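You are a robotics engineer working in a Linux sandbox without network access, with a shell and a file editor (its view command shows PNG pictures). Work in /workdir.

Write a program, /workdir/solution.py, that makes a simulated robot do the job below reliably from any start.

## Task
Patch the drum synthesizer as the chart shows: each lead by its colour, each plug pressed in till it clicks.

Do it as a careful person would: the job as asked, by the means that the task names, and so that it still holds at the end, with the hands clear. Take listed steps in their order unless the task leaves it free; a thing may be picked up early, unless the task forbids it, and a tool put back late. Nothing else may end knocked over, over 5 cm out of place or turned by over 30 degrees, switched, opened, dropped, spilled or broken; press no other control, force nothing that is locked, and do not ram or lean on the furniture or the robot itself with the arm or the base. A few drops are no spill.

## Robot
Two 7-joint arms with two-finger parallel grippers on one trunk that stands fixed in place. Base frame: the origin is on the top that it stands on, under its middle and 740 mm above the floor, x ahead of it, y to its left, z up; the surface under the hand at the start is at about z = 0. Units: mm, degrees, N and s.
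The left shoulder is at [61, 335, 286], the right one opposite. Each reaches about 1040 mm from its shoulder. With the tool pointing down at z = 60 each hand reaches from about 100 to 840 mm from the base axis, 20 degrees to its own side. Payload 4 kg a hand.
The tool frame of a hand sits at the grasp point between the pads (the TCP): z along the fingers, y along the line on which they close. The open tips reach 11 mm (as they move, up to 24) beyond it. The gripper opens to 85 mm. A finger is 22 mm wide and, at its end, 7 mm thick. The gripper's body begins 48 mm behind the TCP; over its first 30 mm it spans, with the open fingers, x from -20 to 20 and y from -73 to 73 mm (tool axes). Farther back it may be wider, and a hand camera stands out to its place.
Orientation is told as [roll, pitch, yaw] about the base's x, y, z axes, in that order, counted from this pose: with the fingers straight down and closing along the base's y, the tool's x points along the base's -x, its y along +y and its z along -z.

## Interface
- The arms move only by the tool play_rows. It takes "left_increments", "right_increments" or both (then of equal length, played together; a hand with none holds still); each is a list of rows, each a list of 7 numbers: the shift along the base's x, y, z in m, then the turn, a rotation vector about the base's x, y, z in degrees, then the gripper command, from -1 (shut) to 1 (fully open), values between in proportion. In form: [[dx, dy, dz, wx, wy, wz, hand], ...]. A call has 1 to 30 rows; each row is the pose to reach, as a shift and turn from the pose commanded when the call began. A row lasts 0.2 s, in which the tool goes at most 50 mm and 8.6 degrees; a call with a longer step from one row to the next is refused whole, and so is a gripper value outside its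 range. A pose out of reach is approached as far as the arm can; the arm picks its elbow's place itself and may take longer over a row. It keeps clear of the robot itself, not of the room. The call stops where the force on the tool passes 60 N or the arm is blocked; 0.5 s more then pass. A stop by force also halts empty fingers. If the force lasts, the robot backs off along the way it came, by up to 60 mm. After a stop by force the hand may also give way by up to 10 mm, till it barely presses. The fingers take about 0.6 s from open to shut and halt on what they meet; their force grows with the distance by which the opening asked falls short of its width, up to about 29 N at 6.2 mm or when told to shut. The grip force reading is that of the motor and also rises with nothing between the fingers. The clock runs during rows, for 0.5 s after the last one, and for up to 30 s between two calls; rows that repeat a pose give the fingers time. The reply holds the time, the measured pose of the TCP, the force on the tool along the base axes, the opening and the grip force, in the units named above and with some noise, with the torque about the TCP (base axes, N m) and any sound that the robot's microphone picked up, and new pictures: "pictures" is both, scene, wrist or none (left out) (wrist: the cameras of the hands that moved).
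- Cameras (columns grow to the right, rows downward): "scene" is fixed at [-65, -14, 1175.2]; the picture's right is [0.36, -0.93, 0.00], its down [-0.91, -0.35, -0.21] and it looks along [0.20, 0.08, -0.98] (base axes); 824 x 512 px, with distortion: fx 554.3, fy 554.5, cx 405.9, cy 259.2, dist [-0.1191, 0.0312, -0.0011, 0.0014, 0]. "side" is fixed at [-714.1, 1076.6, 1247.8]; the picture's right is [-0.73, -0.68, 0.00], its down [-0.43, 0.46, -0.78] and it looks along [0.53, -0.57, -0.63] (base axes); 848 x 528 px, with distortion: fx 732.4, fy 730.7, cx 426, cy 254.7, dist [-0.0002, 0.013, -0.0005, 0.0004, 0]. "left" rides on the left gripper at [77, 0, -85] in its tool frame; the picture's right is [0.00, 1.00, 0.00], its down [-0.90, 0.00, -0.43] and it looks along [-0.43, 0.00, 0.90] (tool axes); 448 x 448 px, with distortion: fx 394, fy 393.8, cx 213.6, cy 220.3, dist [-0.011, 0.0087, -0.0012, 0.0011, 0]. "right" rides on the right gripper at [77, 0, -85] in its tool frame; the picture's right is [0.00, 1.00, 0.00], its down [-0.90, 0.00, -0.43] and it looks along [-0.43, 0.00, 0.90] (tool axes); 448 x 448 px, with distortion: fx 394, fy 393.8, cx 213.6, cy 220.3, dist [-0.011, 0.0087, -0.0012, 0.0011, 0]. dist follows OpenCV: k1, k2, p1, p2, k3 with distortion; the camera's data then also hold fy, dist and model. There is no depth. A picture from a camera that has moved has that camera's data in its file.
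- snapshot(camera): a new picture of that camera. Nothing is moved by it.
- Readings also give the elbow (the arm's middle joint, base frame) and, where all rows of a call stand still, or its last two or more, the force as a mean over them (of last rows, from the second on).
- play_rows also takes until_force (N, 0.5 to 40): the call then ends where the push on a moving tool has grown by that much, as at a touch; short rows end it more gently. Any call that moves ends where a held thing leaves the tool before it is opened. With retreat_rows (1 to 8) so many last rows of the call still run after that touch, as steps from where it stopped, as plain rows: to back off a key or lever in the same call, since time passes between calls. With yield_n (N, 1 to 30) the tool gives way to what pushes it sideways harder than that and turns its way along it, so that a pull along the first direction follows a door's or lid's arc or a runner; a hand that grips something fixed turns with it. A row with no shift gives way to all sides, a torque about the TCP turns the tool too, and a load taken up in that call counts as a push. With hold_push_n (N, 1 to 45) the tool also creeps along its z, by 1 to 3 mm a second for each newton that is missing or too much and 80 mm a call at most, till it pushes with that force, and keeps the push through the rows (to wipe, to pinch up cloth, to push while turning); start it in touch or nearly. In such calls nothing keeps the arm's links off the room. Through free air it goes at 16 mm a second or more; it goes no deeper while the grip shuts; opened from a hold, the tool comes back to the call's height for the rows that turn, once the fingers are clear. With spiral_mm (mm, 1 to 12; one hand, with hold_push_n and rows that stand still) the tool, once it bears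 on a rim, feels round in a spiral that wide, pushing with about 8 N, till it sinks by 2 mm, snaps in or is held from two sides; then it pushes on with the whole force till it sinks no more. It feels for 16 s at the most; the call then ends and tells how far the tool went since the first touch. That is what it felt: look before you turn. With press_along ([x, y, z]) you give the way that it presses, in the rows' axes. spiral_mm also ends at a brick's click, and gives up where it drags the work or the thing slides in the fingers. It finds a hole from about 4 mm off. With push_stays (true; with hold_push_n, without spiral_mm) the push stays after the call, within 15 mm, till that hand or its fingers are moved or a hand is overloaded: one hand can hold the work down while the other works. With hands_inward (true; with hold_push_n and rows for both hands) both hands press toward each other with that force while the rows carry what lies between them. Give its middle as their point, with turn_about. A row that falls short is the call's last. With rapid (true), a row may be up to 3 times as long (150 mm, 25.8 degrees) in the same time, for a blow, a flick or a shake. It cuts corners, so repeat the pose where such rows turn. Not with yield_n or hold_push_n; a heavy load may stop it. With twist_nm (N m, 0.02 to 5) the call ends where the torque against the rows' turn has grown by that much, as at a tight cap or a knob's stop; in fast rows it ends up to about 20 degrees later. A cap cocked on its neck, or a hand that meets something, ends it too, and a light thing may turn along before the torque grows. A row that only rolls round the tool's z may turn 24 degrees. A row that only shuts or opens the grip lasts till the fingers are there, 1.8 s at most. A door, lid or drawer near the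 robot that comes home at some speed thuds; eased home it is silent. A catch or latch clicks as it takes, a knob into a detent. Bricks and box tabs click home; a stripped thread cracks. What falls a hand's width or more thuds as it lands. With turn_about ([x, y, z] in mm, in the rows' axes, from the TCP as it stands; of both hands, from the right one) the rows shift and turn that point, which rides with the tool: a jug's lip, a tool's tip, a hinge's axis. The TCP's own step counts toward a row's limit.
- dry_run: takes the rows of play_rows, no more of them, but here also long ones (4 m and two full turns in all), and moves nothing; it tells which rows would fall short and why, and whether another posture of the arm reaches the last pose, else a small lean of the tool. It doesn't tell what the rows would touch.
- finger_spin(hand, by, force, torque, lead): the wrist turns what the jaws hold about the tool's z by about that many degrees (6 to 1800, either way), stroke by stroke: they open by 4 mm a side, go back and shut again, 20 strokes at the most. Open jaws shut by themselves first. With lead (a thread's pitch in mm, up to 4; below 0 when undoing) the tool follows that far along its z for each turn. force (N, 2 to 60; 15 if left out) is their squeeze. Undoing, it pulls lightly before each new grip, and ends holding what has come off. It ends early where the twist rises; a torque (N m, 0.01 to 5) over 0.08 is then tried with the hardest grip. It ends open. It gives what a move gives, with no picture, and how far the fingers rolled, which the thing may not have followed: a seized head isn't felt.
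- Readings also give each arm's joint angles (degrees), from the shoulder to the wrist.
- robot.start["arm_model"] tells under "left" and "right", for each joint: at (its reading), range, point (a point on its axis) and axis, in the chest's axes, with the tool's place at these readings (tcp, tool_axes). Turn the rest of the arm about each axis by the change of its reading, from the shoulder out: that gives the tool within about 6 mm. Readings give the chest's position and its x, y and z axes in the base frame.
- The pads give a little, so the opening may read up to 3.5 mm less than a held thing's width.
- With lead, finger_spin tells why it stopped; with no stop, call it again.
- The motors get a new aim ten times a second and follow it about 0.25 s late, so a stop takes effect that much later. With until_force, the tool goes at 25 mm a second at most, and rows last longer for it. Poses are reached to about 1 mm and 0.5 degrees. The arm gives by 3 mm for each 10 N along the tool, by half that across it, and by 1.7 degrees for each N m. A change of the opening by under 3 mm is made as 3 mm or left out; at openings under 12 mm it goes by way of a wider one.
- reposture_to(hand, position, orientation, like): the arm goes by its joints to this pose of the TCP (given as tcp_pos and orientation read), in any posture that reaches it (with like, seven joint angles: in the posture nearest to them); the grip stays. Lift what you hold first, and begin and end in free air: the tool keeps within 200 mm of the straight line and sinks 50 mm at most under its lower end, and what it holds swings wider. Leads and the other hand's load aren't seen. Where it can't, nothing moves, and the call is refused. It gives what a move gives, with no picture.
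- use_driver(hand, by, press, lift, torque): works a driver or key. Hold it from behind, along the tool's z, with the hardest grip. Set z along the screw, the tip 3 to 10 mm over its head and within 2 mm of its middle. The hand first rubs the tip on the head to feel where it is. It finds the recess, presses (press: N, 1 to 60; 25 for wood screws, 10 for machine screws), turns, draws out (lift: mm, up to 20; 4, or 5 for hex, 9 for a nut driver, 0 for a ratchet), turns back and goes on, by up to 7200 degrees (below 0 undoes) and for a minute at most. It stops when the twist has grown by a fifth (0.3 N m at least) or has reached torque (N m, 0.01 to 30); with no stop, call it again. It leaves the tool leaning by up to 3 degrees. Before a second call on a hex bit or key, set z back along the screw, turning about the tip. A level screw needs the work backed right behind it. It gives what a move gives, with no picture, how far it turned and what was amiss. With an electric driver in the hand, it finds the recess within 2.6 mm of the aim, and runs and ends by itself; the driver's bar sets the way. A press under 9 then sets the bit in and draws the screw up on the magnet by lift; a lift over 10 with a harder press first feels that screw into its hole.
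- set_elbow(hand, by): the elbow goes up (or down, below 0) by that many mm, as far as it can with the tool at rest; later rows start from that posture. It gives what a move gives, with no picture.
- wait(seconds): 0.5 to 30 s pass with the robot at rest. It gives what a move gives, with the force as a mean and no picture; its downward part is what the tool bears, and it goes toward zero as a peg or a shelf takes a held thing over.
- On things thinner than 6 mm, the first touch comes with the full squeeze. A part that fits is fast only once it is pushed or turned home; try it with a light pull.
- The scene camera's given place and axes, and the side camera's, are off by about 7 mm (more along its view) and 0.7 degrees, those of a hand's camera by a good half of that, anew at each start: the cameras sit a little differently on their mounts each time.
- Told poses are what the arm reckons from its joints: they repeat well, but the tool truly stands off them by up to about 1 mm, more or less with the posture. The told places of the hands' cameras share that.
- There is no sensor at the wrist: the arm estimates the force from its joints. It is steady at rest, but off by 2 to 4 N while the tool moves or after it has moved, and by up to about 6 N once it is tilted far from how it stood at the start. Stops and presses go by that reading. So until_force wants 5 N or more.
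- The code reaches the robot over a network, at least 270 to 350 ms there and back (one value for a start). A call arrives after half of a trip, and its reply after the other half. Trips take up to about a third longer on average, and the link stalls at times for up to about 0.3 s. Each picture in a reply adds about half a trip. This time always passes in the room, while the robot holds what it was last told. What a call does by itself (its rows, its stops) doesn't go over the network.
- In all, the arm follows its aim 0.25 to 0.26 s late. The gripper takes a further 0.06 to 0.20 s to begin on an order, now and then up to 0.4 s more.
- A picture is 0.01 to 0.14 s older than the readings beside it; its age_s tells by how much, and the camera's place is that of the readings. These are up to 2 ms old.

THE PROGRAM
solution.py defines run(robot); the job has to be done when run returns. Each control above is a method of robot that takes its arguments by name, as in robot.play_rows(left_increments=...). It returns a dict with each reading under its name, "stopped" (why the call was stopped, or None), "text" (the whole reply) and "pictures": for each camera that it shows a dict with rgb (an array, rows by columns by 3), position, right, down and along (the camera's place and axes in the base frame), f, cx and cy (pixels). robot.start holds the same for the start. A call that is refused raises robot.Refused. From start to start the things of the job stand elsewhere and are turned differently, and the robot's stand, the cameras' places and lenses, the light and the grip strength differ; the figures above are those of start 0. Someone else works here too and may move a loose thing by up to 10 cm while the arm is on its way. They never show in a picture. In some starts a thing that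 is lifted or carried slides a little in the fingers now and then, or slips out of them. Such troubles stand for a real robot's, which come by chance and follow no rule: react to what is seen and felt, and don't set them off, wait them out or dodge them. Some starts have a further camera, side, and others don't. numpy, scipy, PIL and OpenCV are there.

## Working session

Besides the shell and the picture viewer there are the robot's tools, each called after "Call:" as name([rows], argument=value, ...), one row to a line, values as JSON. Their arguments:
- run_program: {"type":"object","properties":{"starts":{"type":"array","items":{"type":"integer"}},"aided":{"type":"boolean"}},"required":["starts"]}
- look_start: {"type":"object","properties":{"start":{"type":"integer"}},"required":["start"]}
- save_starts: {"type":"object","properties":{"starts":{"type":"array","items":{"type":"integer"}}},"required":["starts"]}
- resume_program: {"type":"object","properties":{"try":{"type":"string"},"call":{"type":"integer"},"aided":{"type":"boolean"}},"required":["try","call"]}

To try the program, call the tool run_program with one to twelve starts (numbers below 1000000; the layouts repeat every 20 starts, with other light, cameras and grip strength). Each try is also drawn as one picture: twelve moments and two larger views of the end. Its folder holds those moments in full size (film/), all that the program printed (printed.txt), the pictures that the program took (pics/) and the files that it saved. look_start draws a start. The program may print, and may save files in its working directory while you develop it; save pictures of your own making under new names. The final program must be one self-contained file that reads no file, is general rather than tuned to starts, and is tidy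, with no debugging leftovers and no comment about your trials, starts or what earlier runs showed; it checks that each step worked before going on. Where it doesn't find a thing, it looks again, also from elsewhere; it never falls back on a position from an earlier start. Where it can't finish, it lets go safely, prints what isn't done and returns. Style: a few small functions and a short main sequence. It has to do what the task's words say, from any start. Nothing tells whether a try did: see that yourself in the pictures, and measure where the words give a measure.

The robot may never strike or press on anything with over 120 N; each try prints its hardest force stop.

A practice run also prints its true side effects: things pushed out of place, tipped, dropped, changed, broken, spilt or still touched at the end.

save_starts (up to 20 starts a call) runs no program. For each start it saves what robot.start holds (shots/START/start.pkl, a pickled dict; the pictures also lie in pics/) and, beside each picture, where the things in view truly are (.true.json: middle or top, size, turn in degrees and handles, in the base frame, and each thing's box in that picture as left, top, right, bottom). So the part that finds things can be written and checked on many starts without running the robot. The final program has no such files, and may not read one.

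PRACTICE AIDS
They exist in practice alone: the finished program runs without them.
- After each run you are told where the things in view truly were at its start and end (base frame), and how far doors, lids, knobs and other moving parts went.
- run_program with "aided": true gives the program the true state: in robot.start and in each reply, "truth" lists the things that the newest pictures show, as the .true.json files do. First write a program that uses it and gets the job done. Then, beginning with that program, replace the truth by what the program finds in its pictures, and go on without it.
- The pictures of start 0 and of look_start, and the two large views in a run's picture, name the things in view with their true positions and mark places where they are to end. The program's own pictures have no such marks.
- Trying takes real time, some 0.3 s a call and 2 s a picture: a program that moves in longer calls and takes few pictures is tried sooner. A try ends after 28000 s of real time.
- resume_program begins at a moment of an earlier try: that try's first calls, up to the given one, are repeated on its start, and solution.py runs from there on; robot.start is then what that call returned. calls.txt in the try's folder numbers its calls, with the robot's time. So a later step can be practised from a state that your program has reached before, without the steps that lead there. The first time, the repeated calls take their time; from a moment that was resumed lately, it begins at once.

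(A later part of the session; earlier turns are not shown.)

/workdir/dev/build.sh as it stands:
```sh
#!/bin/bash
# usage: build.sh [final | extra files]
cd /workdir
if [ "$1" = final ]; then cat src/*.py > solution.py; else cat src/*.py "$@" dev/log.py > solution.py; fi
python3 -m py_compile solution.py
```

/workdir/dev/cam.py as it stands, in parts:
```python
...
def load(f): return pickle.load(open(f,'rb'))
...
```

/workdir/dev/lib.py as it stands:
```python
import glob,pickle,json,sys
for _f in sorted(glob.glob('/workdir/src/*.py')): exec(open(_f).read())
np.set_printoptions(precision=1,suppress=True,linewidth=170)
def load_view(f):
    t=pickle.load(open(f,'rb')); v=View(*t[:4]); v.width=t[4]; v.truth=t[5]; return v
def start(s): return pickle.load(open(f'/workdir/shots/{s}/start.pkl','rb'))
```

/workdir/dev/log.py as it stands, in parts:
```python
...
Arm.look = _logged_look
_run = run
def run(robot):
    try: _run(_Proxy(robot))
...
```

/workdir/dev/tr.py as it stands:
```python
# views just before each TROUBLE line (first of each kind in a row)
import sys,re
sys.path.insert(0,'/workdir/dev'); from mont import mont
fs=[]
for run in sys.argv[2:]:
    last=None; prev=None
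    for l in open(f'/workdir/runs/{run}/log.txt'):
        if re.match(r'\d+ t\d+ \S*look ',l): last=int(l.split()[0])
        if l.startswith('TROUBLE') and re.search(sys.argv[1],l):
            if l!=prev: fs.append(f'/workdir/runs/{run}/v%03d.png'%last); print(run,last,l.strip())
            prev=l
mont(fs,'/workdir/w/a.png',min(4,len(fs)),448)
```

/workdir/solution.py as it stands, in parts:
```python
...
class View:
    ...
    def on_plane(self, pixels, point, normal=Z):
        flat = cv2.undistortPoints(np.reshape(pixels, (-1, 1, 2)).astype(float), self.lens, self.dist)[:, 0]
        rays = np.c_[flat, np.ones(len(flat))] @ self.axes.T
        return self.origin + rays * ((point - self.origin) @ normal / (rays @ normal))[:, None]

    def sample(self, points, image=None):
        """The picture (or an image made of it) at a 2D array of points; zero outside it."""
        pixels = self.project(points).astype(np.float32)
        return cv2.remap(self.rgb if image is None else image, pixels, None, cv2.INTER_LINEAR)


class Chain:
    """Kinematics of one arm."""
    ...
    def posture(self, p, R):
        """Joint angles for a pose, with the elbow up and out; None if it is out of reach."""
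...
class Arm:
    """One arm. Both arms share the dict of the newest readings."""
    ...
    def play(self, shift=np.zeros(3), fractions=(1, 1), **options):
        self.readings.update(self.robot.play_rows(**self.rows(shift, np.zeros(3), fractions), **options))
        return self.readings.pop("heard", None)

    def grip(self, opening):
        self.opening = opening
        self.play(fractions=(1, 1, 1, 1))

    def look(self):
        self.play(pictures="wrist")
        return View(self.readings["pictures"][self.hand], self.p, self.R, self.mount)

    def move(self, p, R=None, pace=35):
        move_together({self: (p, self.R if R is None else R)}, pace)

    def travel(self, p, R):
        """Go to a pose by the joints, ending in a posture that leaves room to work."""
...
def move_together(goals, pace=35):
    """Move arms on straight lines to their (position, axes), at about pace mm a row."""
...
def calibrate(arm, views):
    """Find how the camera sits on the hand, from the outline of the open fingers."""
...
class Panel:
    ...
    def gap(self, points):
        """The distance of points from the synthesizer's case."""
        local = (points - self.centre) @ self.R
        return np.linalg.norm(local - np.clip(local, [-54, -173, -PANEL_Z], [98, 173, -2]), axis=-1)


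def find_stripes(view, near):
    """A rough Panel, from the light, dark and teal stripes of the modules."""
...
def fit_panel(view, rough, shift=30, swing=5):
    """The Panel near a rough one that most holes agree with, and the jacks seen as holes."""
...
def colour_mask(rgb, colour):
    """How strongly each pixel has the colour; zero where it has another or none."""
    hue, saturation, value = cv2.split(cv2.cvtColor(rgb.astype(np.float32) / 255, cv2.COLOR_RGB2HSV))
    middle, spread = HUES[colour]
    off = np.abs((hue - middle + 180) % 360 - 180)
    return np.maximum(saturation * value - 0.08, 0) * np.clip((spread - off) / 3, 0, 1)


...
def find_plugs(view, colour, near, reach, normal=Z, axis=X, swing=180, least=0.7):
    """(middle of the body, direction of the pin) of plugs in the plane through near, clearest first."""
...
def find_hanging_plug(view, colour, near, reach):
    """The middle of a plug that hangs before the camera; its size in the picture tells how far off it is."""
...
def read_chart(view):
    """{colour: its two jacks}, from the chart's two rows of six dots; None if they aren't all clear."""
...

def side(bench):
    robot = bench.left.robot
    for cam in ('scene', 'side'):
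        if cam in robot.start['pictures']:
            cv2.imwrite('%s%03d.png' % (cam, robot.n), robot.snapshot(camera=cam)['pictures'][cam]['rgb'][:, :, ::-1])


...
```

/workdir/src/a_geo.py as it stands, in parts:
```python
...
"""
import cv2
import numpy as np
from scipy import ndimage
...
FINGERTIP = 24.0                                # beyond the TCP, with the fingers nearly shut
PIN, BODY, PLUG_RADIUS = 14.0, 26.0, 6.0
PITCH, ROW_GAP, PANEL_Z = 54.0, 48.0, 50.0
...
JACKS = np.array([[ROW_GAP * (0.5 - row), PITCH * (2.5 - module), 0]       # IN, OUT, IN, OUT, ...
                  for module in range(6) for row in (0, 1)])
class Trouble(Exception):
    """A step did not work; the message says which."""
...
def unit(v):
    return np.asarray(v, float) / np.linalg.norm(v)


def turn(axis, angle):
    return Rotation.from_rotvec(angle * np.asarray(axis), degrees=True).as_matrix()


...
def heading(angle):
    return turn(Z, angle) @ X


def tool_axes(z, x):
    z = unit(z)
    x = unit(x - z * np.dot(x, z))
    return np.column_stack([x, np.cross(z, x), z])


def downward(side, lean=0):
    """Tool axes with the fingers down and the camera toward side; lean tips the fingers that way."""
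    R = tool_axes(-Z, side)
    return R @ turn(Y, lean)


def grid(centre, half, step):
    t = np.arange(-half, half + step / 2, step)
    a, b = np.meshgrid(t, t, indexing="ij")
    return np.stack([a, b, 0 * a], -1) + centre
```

```bash
cd /workdir && cat > src/f_skill.py <<'EOF'
# ---------------------------------------------------------------- looking round

PARK = {"left": (np.array([380, 480, 380]), downward(heading(-30))),
        "right": (np.array([540, -380, 450]), downward(X))}
TABLE_VIEWS = [("left", (290, -170, 300), -90, 25), ("left", (340, 430, 330), 0, 0),
               ("right", (450, -100, 350), 0, 10), ("left", (430, 220, 380), 0, 10),
               ("right", (250, 80, 330), 0, 0), ("right", (400, -420, 330), 0, 0)]


class Bench:
    """The two arms, the panel as last seen, the colour of the plug in each jack, and the grasps that missed."""

    def __init__(self, robot):
        readings = dict(robot.start)
        self.left, self.right = Arm(robot, "left", readings), Arm(robot, "right", readings)
        self.panel, self.plugged, self.missed = None, {}, []


def ramp(rows):
    return [*np.linspace(1 / rows, 1, rows), 1]


def park(arm):
    """Draw an empty hand back and up, and take it out of the other's way."""
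    p, R = PARK[arm.hand]
    if np.linalg.norm(arm.p - p) > 10:
        if arm.opening == 0:
            arm.grip(24)
        if arm.p[2] < 280 or arm.R[2, 2] > -0.5:
            arm.play(-100 * arm.R[:, 2], ramp(5))
        if arm.p[2] < 280:
            arm.play((300 - arm.p[2]) * Z, ramp(7))
        arm.travel(p, R)


def look_from(bench, hand, p, side, lean):
    arm, other = (bench.left, bench.right) if hand == "left" else (bench.right, bench.left)
    park(other)
    if arm.p[2] < 280 or arm.R[2, 2] > -0.5:
        park(arm)
    arm.travel(np.array(p, float), downward(heading(side), lean))
    if arm.opening < 85:
        arm.grip(85)
    return arm.look()


def wake(arm):
    """Take the arm from its first pose to its parking place, calibrating its camera on the way."""
    views = [arm.look()]
    arm.play((400 - arm.p[2]) * Z, ramp(6))
    views.append(arm.look())
    arm.travel(*PARK[arm.hand])
    calibrate(arm, views + [arm.look()])


def find_chart(bench):
    for x, y in ((460, 250), (460, 340), (440, 160), (460, 430), (380, 250), (520, 280)):
        patch = read_chart(look_from(bench, "left", (x, y, 460), -150, 0))
        if patch:
            return patch
    raise Trouble("the chart could not be read")


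def note_panel(bench, view, least=3):
    """Keep where the view shows the synthesizer, if enough empty jacks bear it out."""
    panel, seen = fit_panel(view, find_stripes(view, view.tcp - 70 * X))
    if bench.panel: log('PANEL', len(seen), panel.centre - bench.panel.centre, panel.yaw - bench.panel.yaw)
    if len(seen) >= least:
        bench.panel = panel
    return len(seen) >= least


def find_panel(bench, least):
    places = ((310, 80, 330), (330, 170, 330), (330, -30, 330), (400, 80, 380))
    if not any(note_panel(bench, look_from(bench, "right", p, 0, 0), least) for p in places):
        raise Trouble("the synthesizer was not found")


def lying_plugs(bench, view, colour, near, reach):
    """Plugs of the colour that lie on the table or on the synthesizer."""
    return [(middle, pin) for floor, on_top in ((0, False), (PANEL_Z - 2, True))
            for middle, pin in find_plugs(view, colour, np.r_[near[:2], floor + PLUG_RADIUS], reach)
            if on_top == (bench.panel.gap(middle * [1, 1, 0]) == 0)]


# ---------------------------------------------------------------- picking up

PIN_GRIP = np.array([13, 0, 17])        # the front of the plug's body in the left tool's frame
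HAND = np.array([[0, 0, 10, 8], [0, 0, -20, 26], [0, 0, -60, 42], [0, 0, -110, 45], [70, 0, -100, 38],  # spheres:
                 [-40, 0, -85, 25], [0, 0, -170, 45], [0, 0, -240, 45], [0, 0, -310, 55]])            # x, y, z, radius


def clearance(bench, p, R):
    """The least gap between a hand and the table, the synthesizer, its plugs and the robot's posts."""
    middles = p + HAND[:, :3] @ R.T
    posts = [(arm.chain.point[1], radius, low) for arm in (bench.left, bench.right)
             for radius, low in ((50, 0), (85, 260))] + [(np.array([10, 0, 900]), 50, 0)]
    posts += [(bench.panel.jacks[jack] + 50 * Z, 6, 0) for jack in bench.plugged]
    gaps = [middles[:, 2], bench.panel.gap(middles)]
    for top, radius, low in posts:
        gaps.append(np.linalg.norm(middles - np.clip(middles, [*top[:2], low], top), axis=1) - radius)
    return (np.min(gaps, 0) - HAND[:, 3]).min()


class Grasp(NamedTuple):
    """A way to take a lying plug: by its pin or body, the camera's side, and the hand's three slants."""
    middle: np.ndarray
    pin: np.ndarray
    by_pin: bool
    side: int
    lean: float
    roll: float
    twist: float

    @property
    def opening(self):
        return (14 if self.by_pin else 22) + abs(self.twist) / 4

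    def pose(self, back=0, up=0):
        R = turn(Z, self.twist) @ turn(self.pin, self.roll) @ downward(self.side * self.pin, self.lean)
        if self.by_pin:
            p = self.middle + (BODY / 2 + PIN_GRIP[0]) * self.pin
        else:
            p = self.middle + 7.5 * np.clip(self.lean / 20, -1, 1) * R[:, 0]
        return p - (19 + back) * R[:, 2] + (up + max(0, abs(self.roll) / 4 - 0.5)) * Z, R

    def crowding(self, view):
        """The share of the fingers' landing place that other plugs and cords take up."""
        p, R = self.pose(-19)
        spots = p + grid(0, 1, 0.1) * [11, self.opening / 2 + 8, 0] @ R.T
        along = np.clip((spots - self.middle) @ self.pin, -BODY, BODY / 2 - 4)
        apart = np.linalg.norm(spots - self.middle - along[..., None] * self.pin, axis=2) > 10
        return (apart & (np.ptp(view.sample(spots), axis=2) > 55)).mean()


def plan_grasp(bench, view, plugs):
    """The easiest free grasp: by the pin if that can be done, else by the body."""
    styles = [*product([True], [-1], [0], (0, -8, 8), (0, -15, 15)),
              *product([False], (1, -1), (0, 15, -15, 30, -30, 42), (0, -10, 10), (0, -30, 30))]

    def cost(grasp):
        misses = sum(np.linalg.norm(grasp.middle - old.middle) < 8 and grasp.by_pin == old.by_pin for old in bench.missed)
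        slant = abs(grasp.lean) + 2 * abs(grasp.roll) + abs(grasp.twist)
        return 60 * (not grasp.by_pin) + slant + 600 * grasp.crowding(view) + 70 * misses

    for grasp in sorted((Grasp(*plug, *style) for plug in plugs for style in styles), key=cost):
        poses = (grasp.pose(), grasp.pose(45), grasp.pose(45, 130))
        if all(clearance(bench, *pose) > 0 and bench.left.chain.posture(*pose) is not None for pose in poses):
            return grasp
    return None


def find_lead(bench, colour):
    """A grasp for a plug that two pictures show at the same place, as they do only for one that lies there."""
    for hand, *pose in TABLE_VIEWS:
        arm, view = getattr(bench, hand), look_from(bench, hand, *pose)
        middle = view.on_plane([224, 190], 0 * Z)[0]
        plugs = lying_plugs(bench, view, colour, middle, 330)
        if plugs:
            arm.move(arm.p + 50 * np.sign((plugs[0][0] - arm.p) @ arm.R[:, 1]) * arm.R[:, 1])
            again = lying_plugs(bench, arm.look(), colour, middle, 330)
            plugs = [plug for plug in plugs if any(np.linalg.norm(plug[0] - other[0]) < 3.5 for other in again)]
            grasp = plan_grasp(bench, view, plugs)
            if grasp:
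                return grasp
    raise Trouble("no plug of the lead was found within reach")


def pick_up(bench, colour):
    """Take a plug of the lead in the left hand."""
    arm, grasp = bench.left, find_lead(bench, colour)
    log('GRASP', *grasp)
    park(bench.right)
    arm.opening = grasp.opening
    arm.travel(*grasp.pose(45, 130))
    arm.move(*grasp.pose(45))
    seen = [plug for plug in lying_plugs(bench, arm.look(), colour, grasp.middle, 12) if plug[1] @ grasp.pin > 0.9]
    if seen:
        grasp = Grasp(*min(seen, key=lambda plug: np.linalg.norm(plug[0] - grasp.middle)), *grasp[2:])
        arm.move(*grasp.pose(15), pace=15)
        arm.play(grasp.pose()[0] - arm.p, ramp(5), until_force=10)
        if arm.p[2] < grasp.pose()[0][2] + 3:
            arm.grip(0)
        arm.play(-45 * arm.R[:, 2], ramp(4))
    if not arm.holds:
        bench.missed.append(grasp)
        raise Trouble("the grasp missed the plug" if seen else "the plug has moved")


def put_down(arm, spot):
    """Lay what the hand holds on the table."""
    try:
        arm.move(np.r_[arm.p[:2], max(arm.p[2], 140)])
        arm.move(np.r_[spot[:2], 140], downward(arm.R[:, 0]))
    finally:
        arm.play((38 - arm.p[2]) * Z, ramp(10), until_force=10)
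        arm.grip(26)


# ---------------------------------------------------------------- turning a plug upright

GRIP_LEAN, PIN_TIP = 12, np.array([3.95, 0, 42.6])      # the plug's slant and tip in the right tool's frame
OFFER = turn(Y, -30) @ -Z               # where the pin points as it is handed over
FACE = np.cross(OFFER, Y)               # the side from which the right hand comes
OFFERING = tool_axes(-Y, -OFFER)


def offer_pose(front):
    return front - OFFERING @ PIN_GRIP, OFFERING


def body_grip(front, pin):
    R = tool_axes(pin - np.tan(np.radians(GRIP_LEAN)) * FACE, FACE)
    return front + PIN * pin - R @ PIN_TIP, R


def lift_lead(bench):
    """Lift the lead clear with the left hand and offer the plug."""
    left = bench.left
    park(bench.right)
    if left.R[2, 2] < -0.5:
        left.move(np.r_[left.p[:2], max(left.p[2], 200)])
        high = np.array([390, np.clip(left.p[1], -150, 400), 390])
        left.move(high)
        if left.R[:, 0] @ Y > -0.7:
            left.travel(high, downward(-Y))
    else:
        left.move(np.r_[max(left.p[0], 350), left.p[1], 390])
    left.move(*offer_pose(np.array([395, -40, 400])))
    bench.right.move(np.array([490, -180, 480]), downward(X, 18))


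def hand_over(bench, colour):
    """The right hand takes the offered plug by its body, and the left hand lets go of the pin."""
    left, right = bench.left, bench.right
    front = left.p + left.R @ PIN_GRIP
    p, R = body_grip(front, OFFER)
    right.opening = 32
    right.move(np.r_[right.p[:2], max(right.p[2], p[2] + 70)])
    for aside in (0, -22, 12):
        right.move(p - 45 * R[:, 2] + 75 * FACE + aside * Y, R)
        seen = find_plugs(right.look(), colour, front - BODY / 2 * OFFER, 22, FACE, OFFER, 50, least=0.5)
        if seen:
            break
    else:
        raise Trouble("the offered plug was not seen")
    middle, pin = seen[0]
    log('OFFER', aside, middle + BODY / 2 * pin - front, pin - OFFER)
    p, R = body_grip(middle + BODY / 2 * pin, unit(pin + OFFER))
    right.move(p - 25 * R[:, 2] + 30 * FACE, R)
    right.move(p, R, pace=12)
    right.grip(0)
    if not 10 < right.width < 14:
        right.grip(32)
        right.move(p - 25 * R[:, 2] + 30 * FACE)
        raise Trouble("the right hand missed the plug's body")
    left.grip(24)
    left.move(left.p + 45 * Y)
    left.move(left.p + 70 * Y)


def catch_other_end(bench, colour):
    """Let the lead hang from the right hand, and take the pin of its lower plug with the left."""
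    left, right, R = bench.left, bench.right, tool_axes(-Y, Z)
    left.opening = 50
    if left.R[2, 2] < -0.5:
        left.travel(*offer_pose(np.array([395, max(right.p[1], 0) + 250, 400])))
    left.move(np.r_[left.p[0], max(left.p[1], right.p[1] + 130), left.p[2]])
    right.move(np.r_[right.p[:2], max(right.p[2], 400)])
    right.move(np.array([410, -40, 515]), downward(X, 18))
    left.move(np.r_[max(left.p[0], 370), left.p[1:]])
    plug = right.p + [-38, -30, -300]
    reach_for = -R @ (PIN_GRIP + [BODY / 2, 0, -5])
    for opening, side, back, reach in ((50, 30, 140, 80), (34, 18, 55, 25)):
        left.opening, seen = opening, []
        for aside in (side, -side):
            left.move(plug + reach_for + [aside, back, 0], R)
            seen.append(find_hanging_plug(left.look(), colour, plug, reach))
        plug = np.mean(seen, 0)
    log('HANG', plug, seen[0] - seen[1])
    left.move(plug + reach_for + 40 * Y)
    left.move(plug + reach_for, pace=12)
    left.grip(0)
    if not 2 < left.width < 5:
        left.grip(34)
        raise Trouble("the left hand missed the hanging pin")
    move_together({left: (left.p + 130 * Z, R), right: (left.p + [10, -130, 200], downward(X, -GRIP_LEAN))})


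# ---------------------------------------------------------------- plugging in

def above(jack, height):
    """The right hand's pose with the pin's tip that high over a jack; far to the left it turns, for reach."""
    R = downward(heading(-np.clip((jack[1] - 210) / 3, 0, 50)), -GRIP_LEAN)
    return jack + height * Z - R @ PIN_TIP, R


def beside(jack, height, aside=120):
    """The left hand's pose as it holds the other end of the lead near a jack."""
    return offer_pose(np.array([max(jack[0] + 100, 300), jack[1] + aside, jack[2] + height]))


def bring_over(bench, jack):
    """Carry the lead in both hands to over the jack."""
    left, right = bench.left, bench.right
    move_together({left: beside(bench.panel.jacks[jack], 280), right: above(bench.panel.jacks[jack] + 70 * X, 250)})
    note_panel(bench, right.look())
    for upper, lower in ((270, 230), (150, 110)):
        move_together({left: beside(bench.panel.jacks[jack], upper), right: above(bench.panel.jacks[jack], lower)})


def offer_second(bench, seated):
    """Bring the free end of a half plugged lead to where the right hand reaches it."""
    jack = bench.panel.jacks[seated]
    if jack[1] > 80:
        bench.right.move(*above(np.r_[jack[0] + 50, 100, jack[2]], 230))
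        bench.left.move(*beside(jack, 150, 200 - jack[1]))


def carry_second(bench, jacks):
    """Carry the free end of a half plugged lead to between its two jacks."""
    park(bench.left)
    bench.right.move(*above(bench.panel.jacks[jacks].mean(0) + 40 * X, 125))
    note_panel(bench, bench.right.look())


def aim(bench, jack):
    """Hover over the jack, and tell where its hole is."""
    right = bench.right
    right.move(*above(bench.panel.jacks[jack], 90))
    for aside in ([0, 0, 0], [15, -30, 25]):
        right.move(*above(bench.panel.jacks[jack] + aside, 45))
        panel, seen = fit_panel(right.look(), bench.panel, 5, 1.4)
        if seen:
            log('AIM', jack, aside, len(seen), panel.jacks[jack] - bench.panel.jacks[jack])
            right.move(*above(panel.jacks[jack], 45))
            return panel.jacks[jack]
    right.play(50 * Z, ramp(4))
    raise Trouble("the jacks are not where they were")


def plug_in(bench, colour, jack, holders):
    """Feel the pin into the jack, press till it clicks, and let go."""
    right, hole = bench.right, aim(bench, jack)
    right.move(*above(hole, 12), pace=10)
    right.move(*above(hole, 4), pace=4)
    if not all(arm.holds for arm in holders):
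        raise Trouble("a plug has slipped out of the hand")
    heard = right.play(fractions=[1] * 10, hold_push_n=30, press_along=[0, 0, -1], spiral_mm=3)
    log('SPIRAL', right.p + right.R @ PIN_TIP - hole, heard)
    if heard != "snap" and (right.p + right.R @ PIN_TIP - hole)[2] < -5:
        heard = right.play(-26 * Z, ramp(14), until_force=38)
        log('PUSH', right.p + right.R @ PIN_TIP - hole, heard)
    if heard != "snap":
        right.play(60 * Z, ramp(8))
        raise Trouble("the plug did not click")
    bench.plugged[jack] = colour
    right.grip(26)
    right.play(40 * Z + 15 * X, ramp(5))
    right.play(100 * Z + 30 * X, ramp(5))


def pull_out(bench, jack):
    """Draw a plug out again with the right hand, while the left holds the synthesizer down."""
    left, right = bench.left, bench.right
    find_panel(bench, 3)
    hole, panel = bench.panel.jacks[jack], bench.panel
    spot = panel.centre + panel.R @ [45, min(JACKS[jack][1] + 1.5 * PITCH, 150), 0]
    R = downward(panel.R @ heading(65), -35)
    right.opening = 26
    for pose, pace in ((above(hole + 45 * X, 126), 35), (above(hole + 15 * X, 26), 25), (above(hole, -14.5), 8)):
        right.move(*pose, pace)
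    right.grip(0)
    if not 10 < right.width < 14:
        right.grip(26)
        raise Trouble("the right hand missed the seated plug")
    left.grip(0)
    left.travel(spot - 250 * R[:, 2], R)
    left.move(spot - FINGERTIP * R[:, 2] + 12 * Z - 40 * R[:, 2])
    left.move(spot - FINGERTIP * R[:, 2] + 12 * Z, pace=12)
    left.play(fractions=[1] * 12, hold_push_n=40, press_along=[0, 0, -1], push_stays=True)
    right.play(45 * Z, ramp(20))
    left.play(50 * Z, ramp(6))
    if not right.holds:
        raise Trouble("the seated plug did not come out")
    del bench.plugged[jack]
    park(left)


EOF
cat > src/g_main.py <<'EOF'
# ---------------------------------------------------------------- the job

def next_step(bench, colour, jacks):
    """Do what the lead needs next, going by what the hands hold."""
    left, right = bench.left, bench.right
    seated = [jack for jack in jacks if jack in bench.plugged]
    jack = max(set(jacks) - set(seated))
    if right.holds and seated:
        carry_second(bench, jacks)
        plug_in(bench, colour, jack, [right])
    elif right.holds and left.holds:
        bring_over(bench, jack)
        plug_in(bench, colour, jack, [left, right])
    elif right.holds:
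        catch_other_end(bench, colour)
    elif left.holds and seated:
        offer_second(bench, seated[0])
        hand_over(bench, colour)
    elif left.holds and left.width < 5:
        lift_lead(bench)
        hand_over(bench, colour)
    elif left.holds:
        put_down(left, (335, 440) if left.p[1] > 150 else (360, -170))
    elif seated:
        pull_out(bench, seated[0])
    else:
        pick_up(bench, colour)


def attempt(step, bench, *details):
    """Whether the step went without trouble."""
    try:
        step(bench, *details)
    except (Trouble, bench.left.robot.Refused) as trouble:
        log('TROUBLE', step.__name__, *details[:1], trouble); side(bench)
        return False
    return True


def let_go(bench):
    """Lay down whatever is held, in front of the synthesizer, and park both hands."""
    if bench.left.holds and bench.right.holds:
        bench.left.grip(24)
    for arm in sorted((bench.left, bench.right), key=lambda arm: arm.holds):
        if arm.holds:
            put_down(arm, bench.panel.centre + bench.panel.R @ [140, -100, 0])
        park(arm)


def patch_lead(bench, colour, jacks):
    troubles = 0
    for _ in range(30):
        if all(jack in bench.plugged for jack in jacks):
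            return
        troubles += not attempt(next_step, bench, colour, jacks)
        if troubles == 6:
            break
    attempt(let_go, bench)


def check_patch(bench):
    """Look at the panel, and strike off any plug whose jack shows empty."""
    view = look_from(bench, "right", bench.panel.centre + [90, 0, 280], 0, 0)
    panel, empty = fit_panel(view, bench.panel, 5, 1.4)
    log('CHECK', sorted(int(j) for j in empty))
    for jack in set(empty) & set(bench.plugged):
        body = panel.jacks[jack] + np.linspace(4 * Z, 22 * Z, 10)[None]
        if view.sample(body, colour_mask(view.rgb, bench.plugged[jack])).max() < 0.1:
            del bench.plugged[jack]


def run(robot):
    bench = Bench(robot)
    try:
        wake(bench.left)
        wake(bench.right)
        patch = find_chart(bench)
        find_panel(bench, 5)
    except (Trouble, robot.Refused) as trouble:
        print("No lead is patched:", trouble)
        return
    for _ in range(2):
        for colour, jacks in patch.items():
            patch_lead(bench, colour, jacks)
        attempt(check_patch, bench)
        undone = [colour for colour, jacks in patch.items() if not set(jacks) <= set(bench.plugged)]
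        if not undone:
            break
    attempt(let_go, bench)
    print("Not patched: " + ", ".join(undone) if undone else "All leads are patched.")
EOF
python3 - <<'EOF'
s=open('/workdir/src/a_geo.py').read()
s=s.replace('import cv2\n','from itertools import product\nfrom typing import NamedTuple\n\nimport cv2\n',1)
open('/workdir/src/a_geo.py','w').write(s)
s=open('/workdir/dev/log.py').read()
s=s.replace('_run = run\n','''def side(bench):
    robot = bench.left.robot
    cam = 'side' if 'side' in robot.start['pictures'] else 'scene'
    cv2.imwrite('s%03d.png' % robot.n, robot.snapshot(camera=cam)['pictures'][cam]['rgb'][:, :, ::-1])
_run = run
''')
open('/workdir/dev/log.py','w').write(s)
EOF
cat > dev/t12.py <<'EOF'
exec(open('/workdir/dev/lib.py').read())
log=lambda *a:0
class R: pass
r=R(); r.start=start(3); b=Bench(r)
v=load_view('/workdir/runs/012_start3/v015.pkl'); print(note_panel(b,v,5),b.panel.centre)
v=load_view('/workdir/runs/012_start3/v018.pkl')
for c in ('yellow','red','orange'):
    print(plan_grasp(b,v,lying_plugs(b,v,c,v.on_plane([224,190],0*Z)[0],330)))
c=Chain(start(2),'right')
def ext(p,R): return int(np.linalg.norm(p-310*R[:,2]-c.point[1]))
def ok(p,R): return ext(p,R)*(1 if c.posture(p,R) is not None else -1)
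for j in ((310,296),(223,317),(260,315),(260,350),(260,380)):
    j=np.array([*j,50.]); print(j,[ok(*above(j,h)) for h in (-14,45,90,130)],c.posture(*above(j,45)))
EOF
python3 dev/t12.py; dev/build.sh; python3 -m pyflakes solution.py 2>&1 | head
```

```text
True [210.2  36.4  50. ]
Grasp(middle=array([ 302.3, -210.8,    6. ]), pin=array([0.1, 1. , 0. ]), by_pin=True, side=-1, lean=0, roll=0, twist=0)
Grasp(middle=array([ 158.4, -216.2,    6. ]), pin=array([-0.4,  0.9,  0. ]), by_pin=True, side=-1, lean=0, roll=0, twist=0)
Grasp(middle=array([ 272.7, -208.6,    6. ]), pin=array([0., 1., 0.]), by_pin=True, side=-1, lean=0, roll=0, twist=0)
[310. 296.  50.] [677, 688, 699, 712] [ 55.4  60.9 -22.7  41.7   8.   78.4 -96.9]
[223. 317.  50.] [654, 665, 677, 690] [  61.7   56.7  -22.5   51.1    7.8   70.3 -111.9]
[260. 315.  50.] [666, 677, 689, 701] [  59.4   58.8  -22.4   46.5    7.8   73.5 -107.9]
[260. 350.  50.] [685, 695, 707, 719] [  62.9   62.   -19.8   38.5    7.1   75.2 -119.7]
[260. 380.  50.] [709, 719, 730, -742] [  66.7   67.6  -15.1   24.9    3.7   81.8 -122.1]
python3.13: No module named pyflakes
```

```bash
cd /workdir && cat > dev/mkhook.py <<'EOF'
# usage: mkhook.py "{start:[(colour, left holds, right holds, seated, hand to drop)]}"  -> dev/hook.py (practice only: forced drops)
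import sys,pickle
plan=eval(sys.argv[1])
P={tuple(round(x) for x in pickle.load(open(f'/workdir/shots/{s}/start.pkl','rb'))['left_tcp_pos']):v for s,v in plan.items()}
open('/workdir/dev/hook.py','w').write('''
_PLAN = %r
_next_step = next_step
def next_step(bench, colour, jacks):
    p0 = np.array(bench.left.robot.start['left_tcp_pos'])
    for key, todo in _PLAN.items():
        if np.abs(p0 - key).max() < 1.2:
            state = (colour, bench.left.holds, bench.right.holds, sum(j in bench.plugged for j in jacks))
            for item in todo:
                if item[:4] == state:
                    todo.remove(item); arm = getattr(bench, item[4])
                    if item[4] == 'left' and arm.R[2, 2] < -0.5: lift_lead(bench)
                    log('FORCED', item); arm.grip(30); arm.grip(0); side(bench); break
    _next_step(bench, colour, jacks)
'''%P)
EOF
python3 dev/mkhook.py "{14:[('yellow',1,0,1,'left'),('red',0,1,0,'right')],15:[('red',0,1,1,'right'),('blue',1,0,0,'left'),('green',1,1,0,'right')]}" && dev/build.sh dev/hook.py && cat > dev/sum.sh <<'EOF'
#!/bin/bash
# sum.sh runprefix [pattern]
for d in $(ls -d /workdir/runs/$1_start* | sort -t t -k4 -n); do echo "== ${d##*/} seats $(grep -c -E '^(SPIRAL|PUSH).*snap' $d/log.txt) push $(grep -c ^PUSH $d/log.txt) body $(grep -c '^GRASP.*False' $d/log.txt) $(grep ^CHECK $d/log.txt | tr -d ' ' | tr '\n' ' ') $(tail -1 $d/printed.txt | cut -c1-60)"
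awk -v pat="${2:-^(TROUBLE|REFUSED|FORCED)}" '/^[0-9]+ t/{n=$1} $0~pat{print "  ",n,$0}' $d/log.txt | sed 's/next_step //; s/TROUBLE //; s/, /,/g' | cut -c1-150; done
EOF
chmod +x dev/sum.sh
```

```text
(no output)
```

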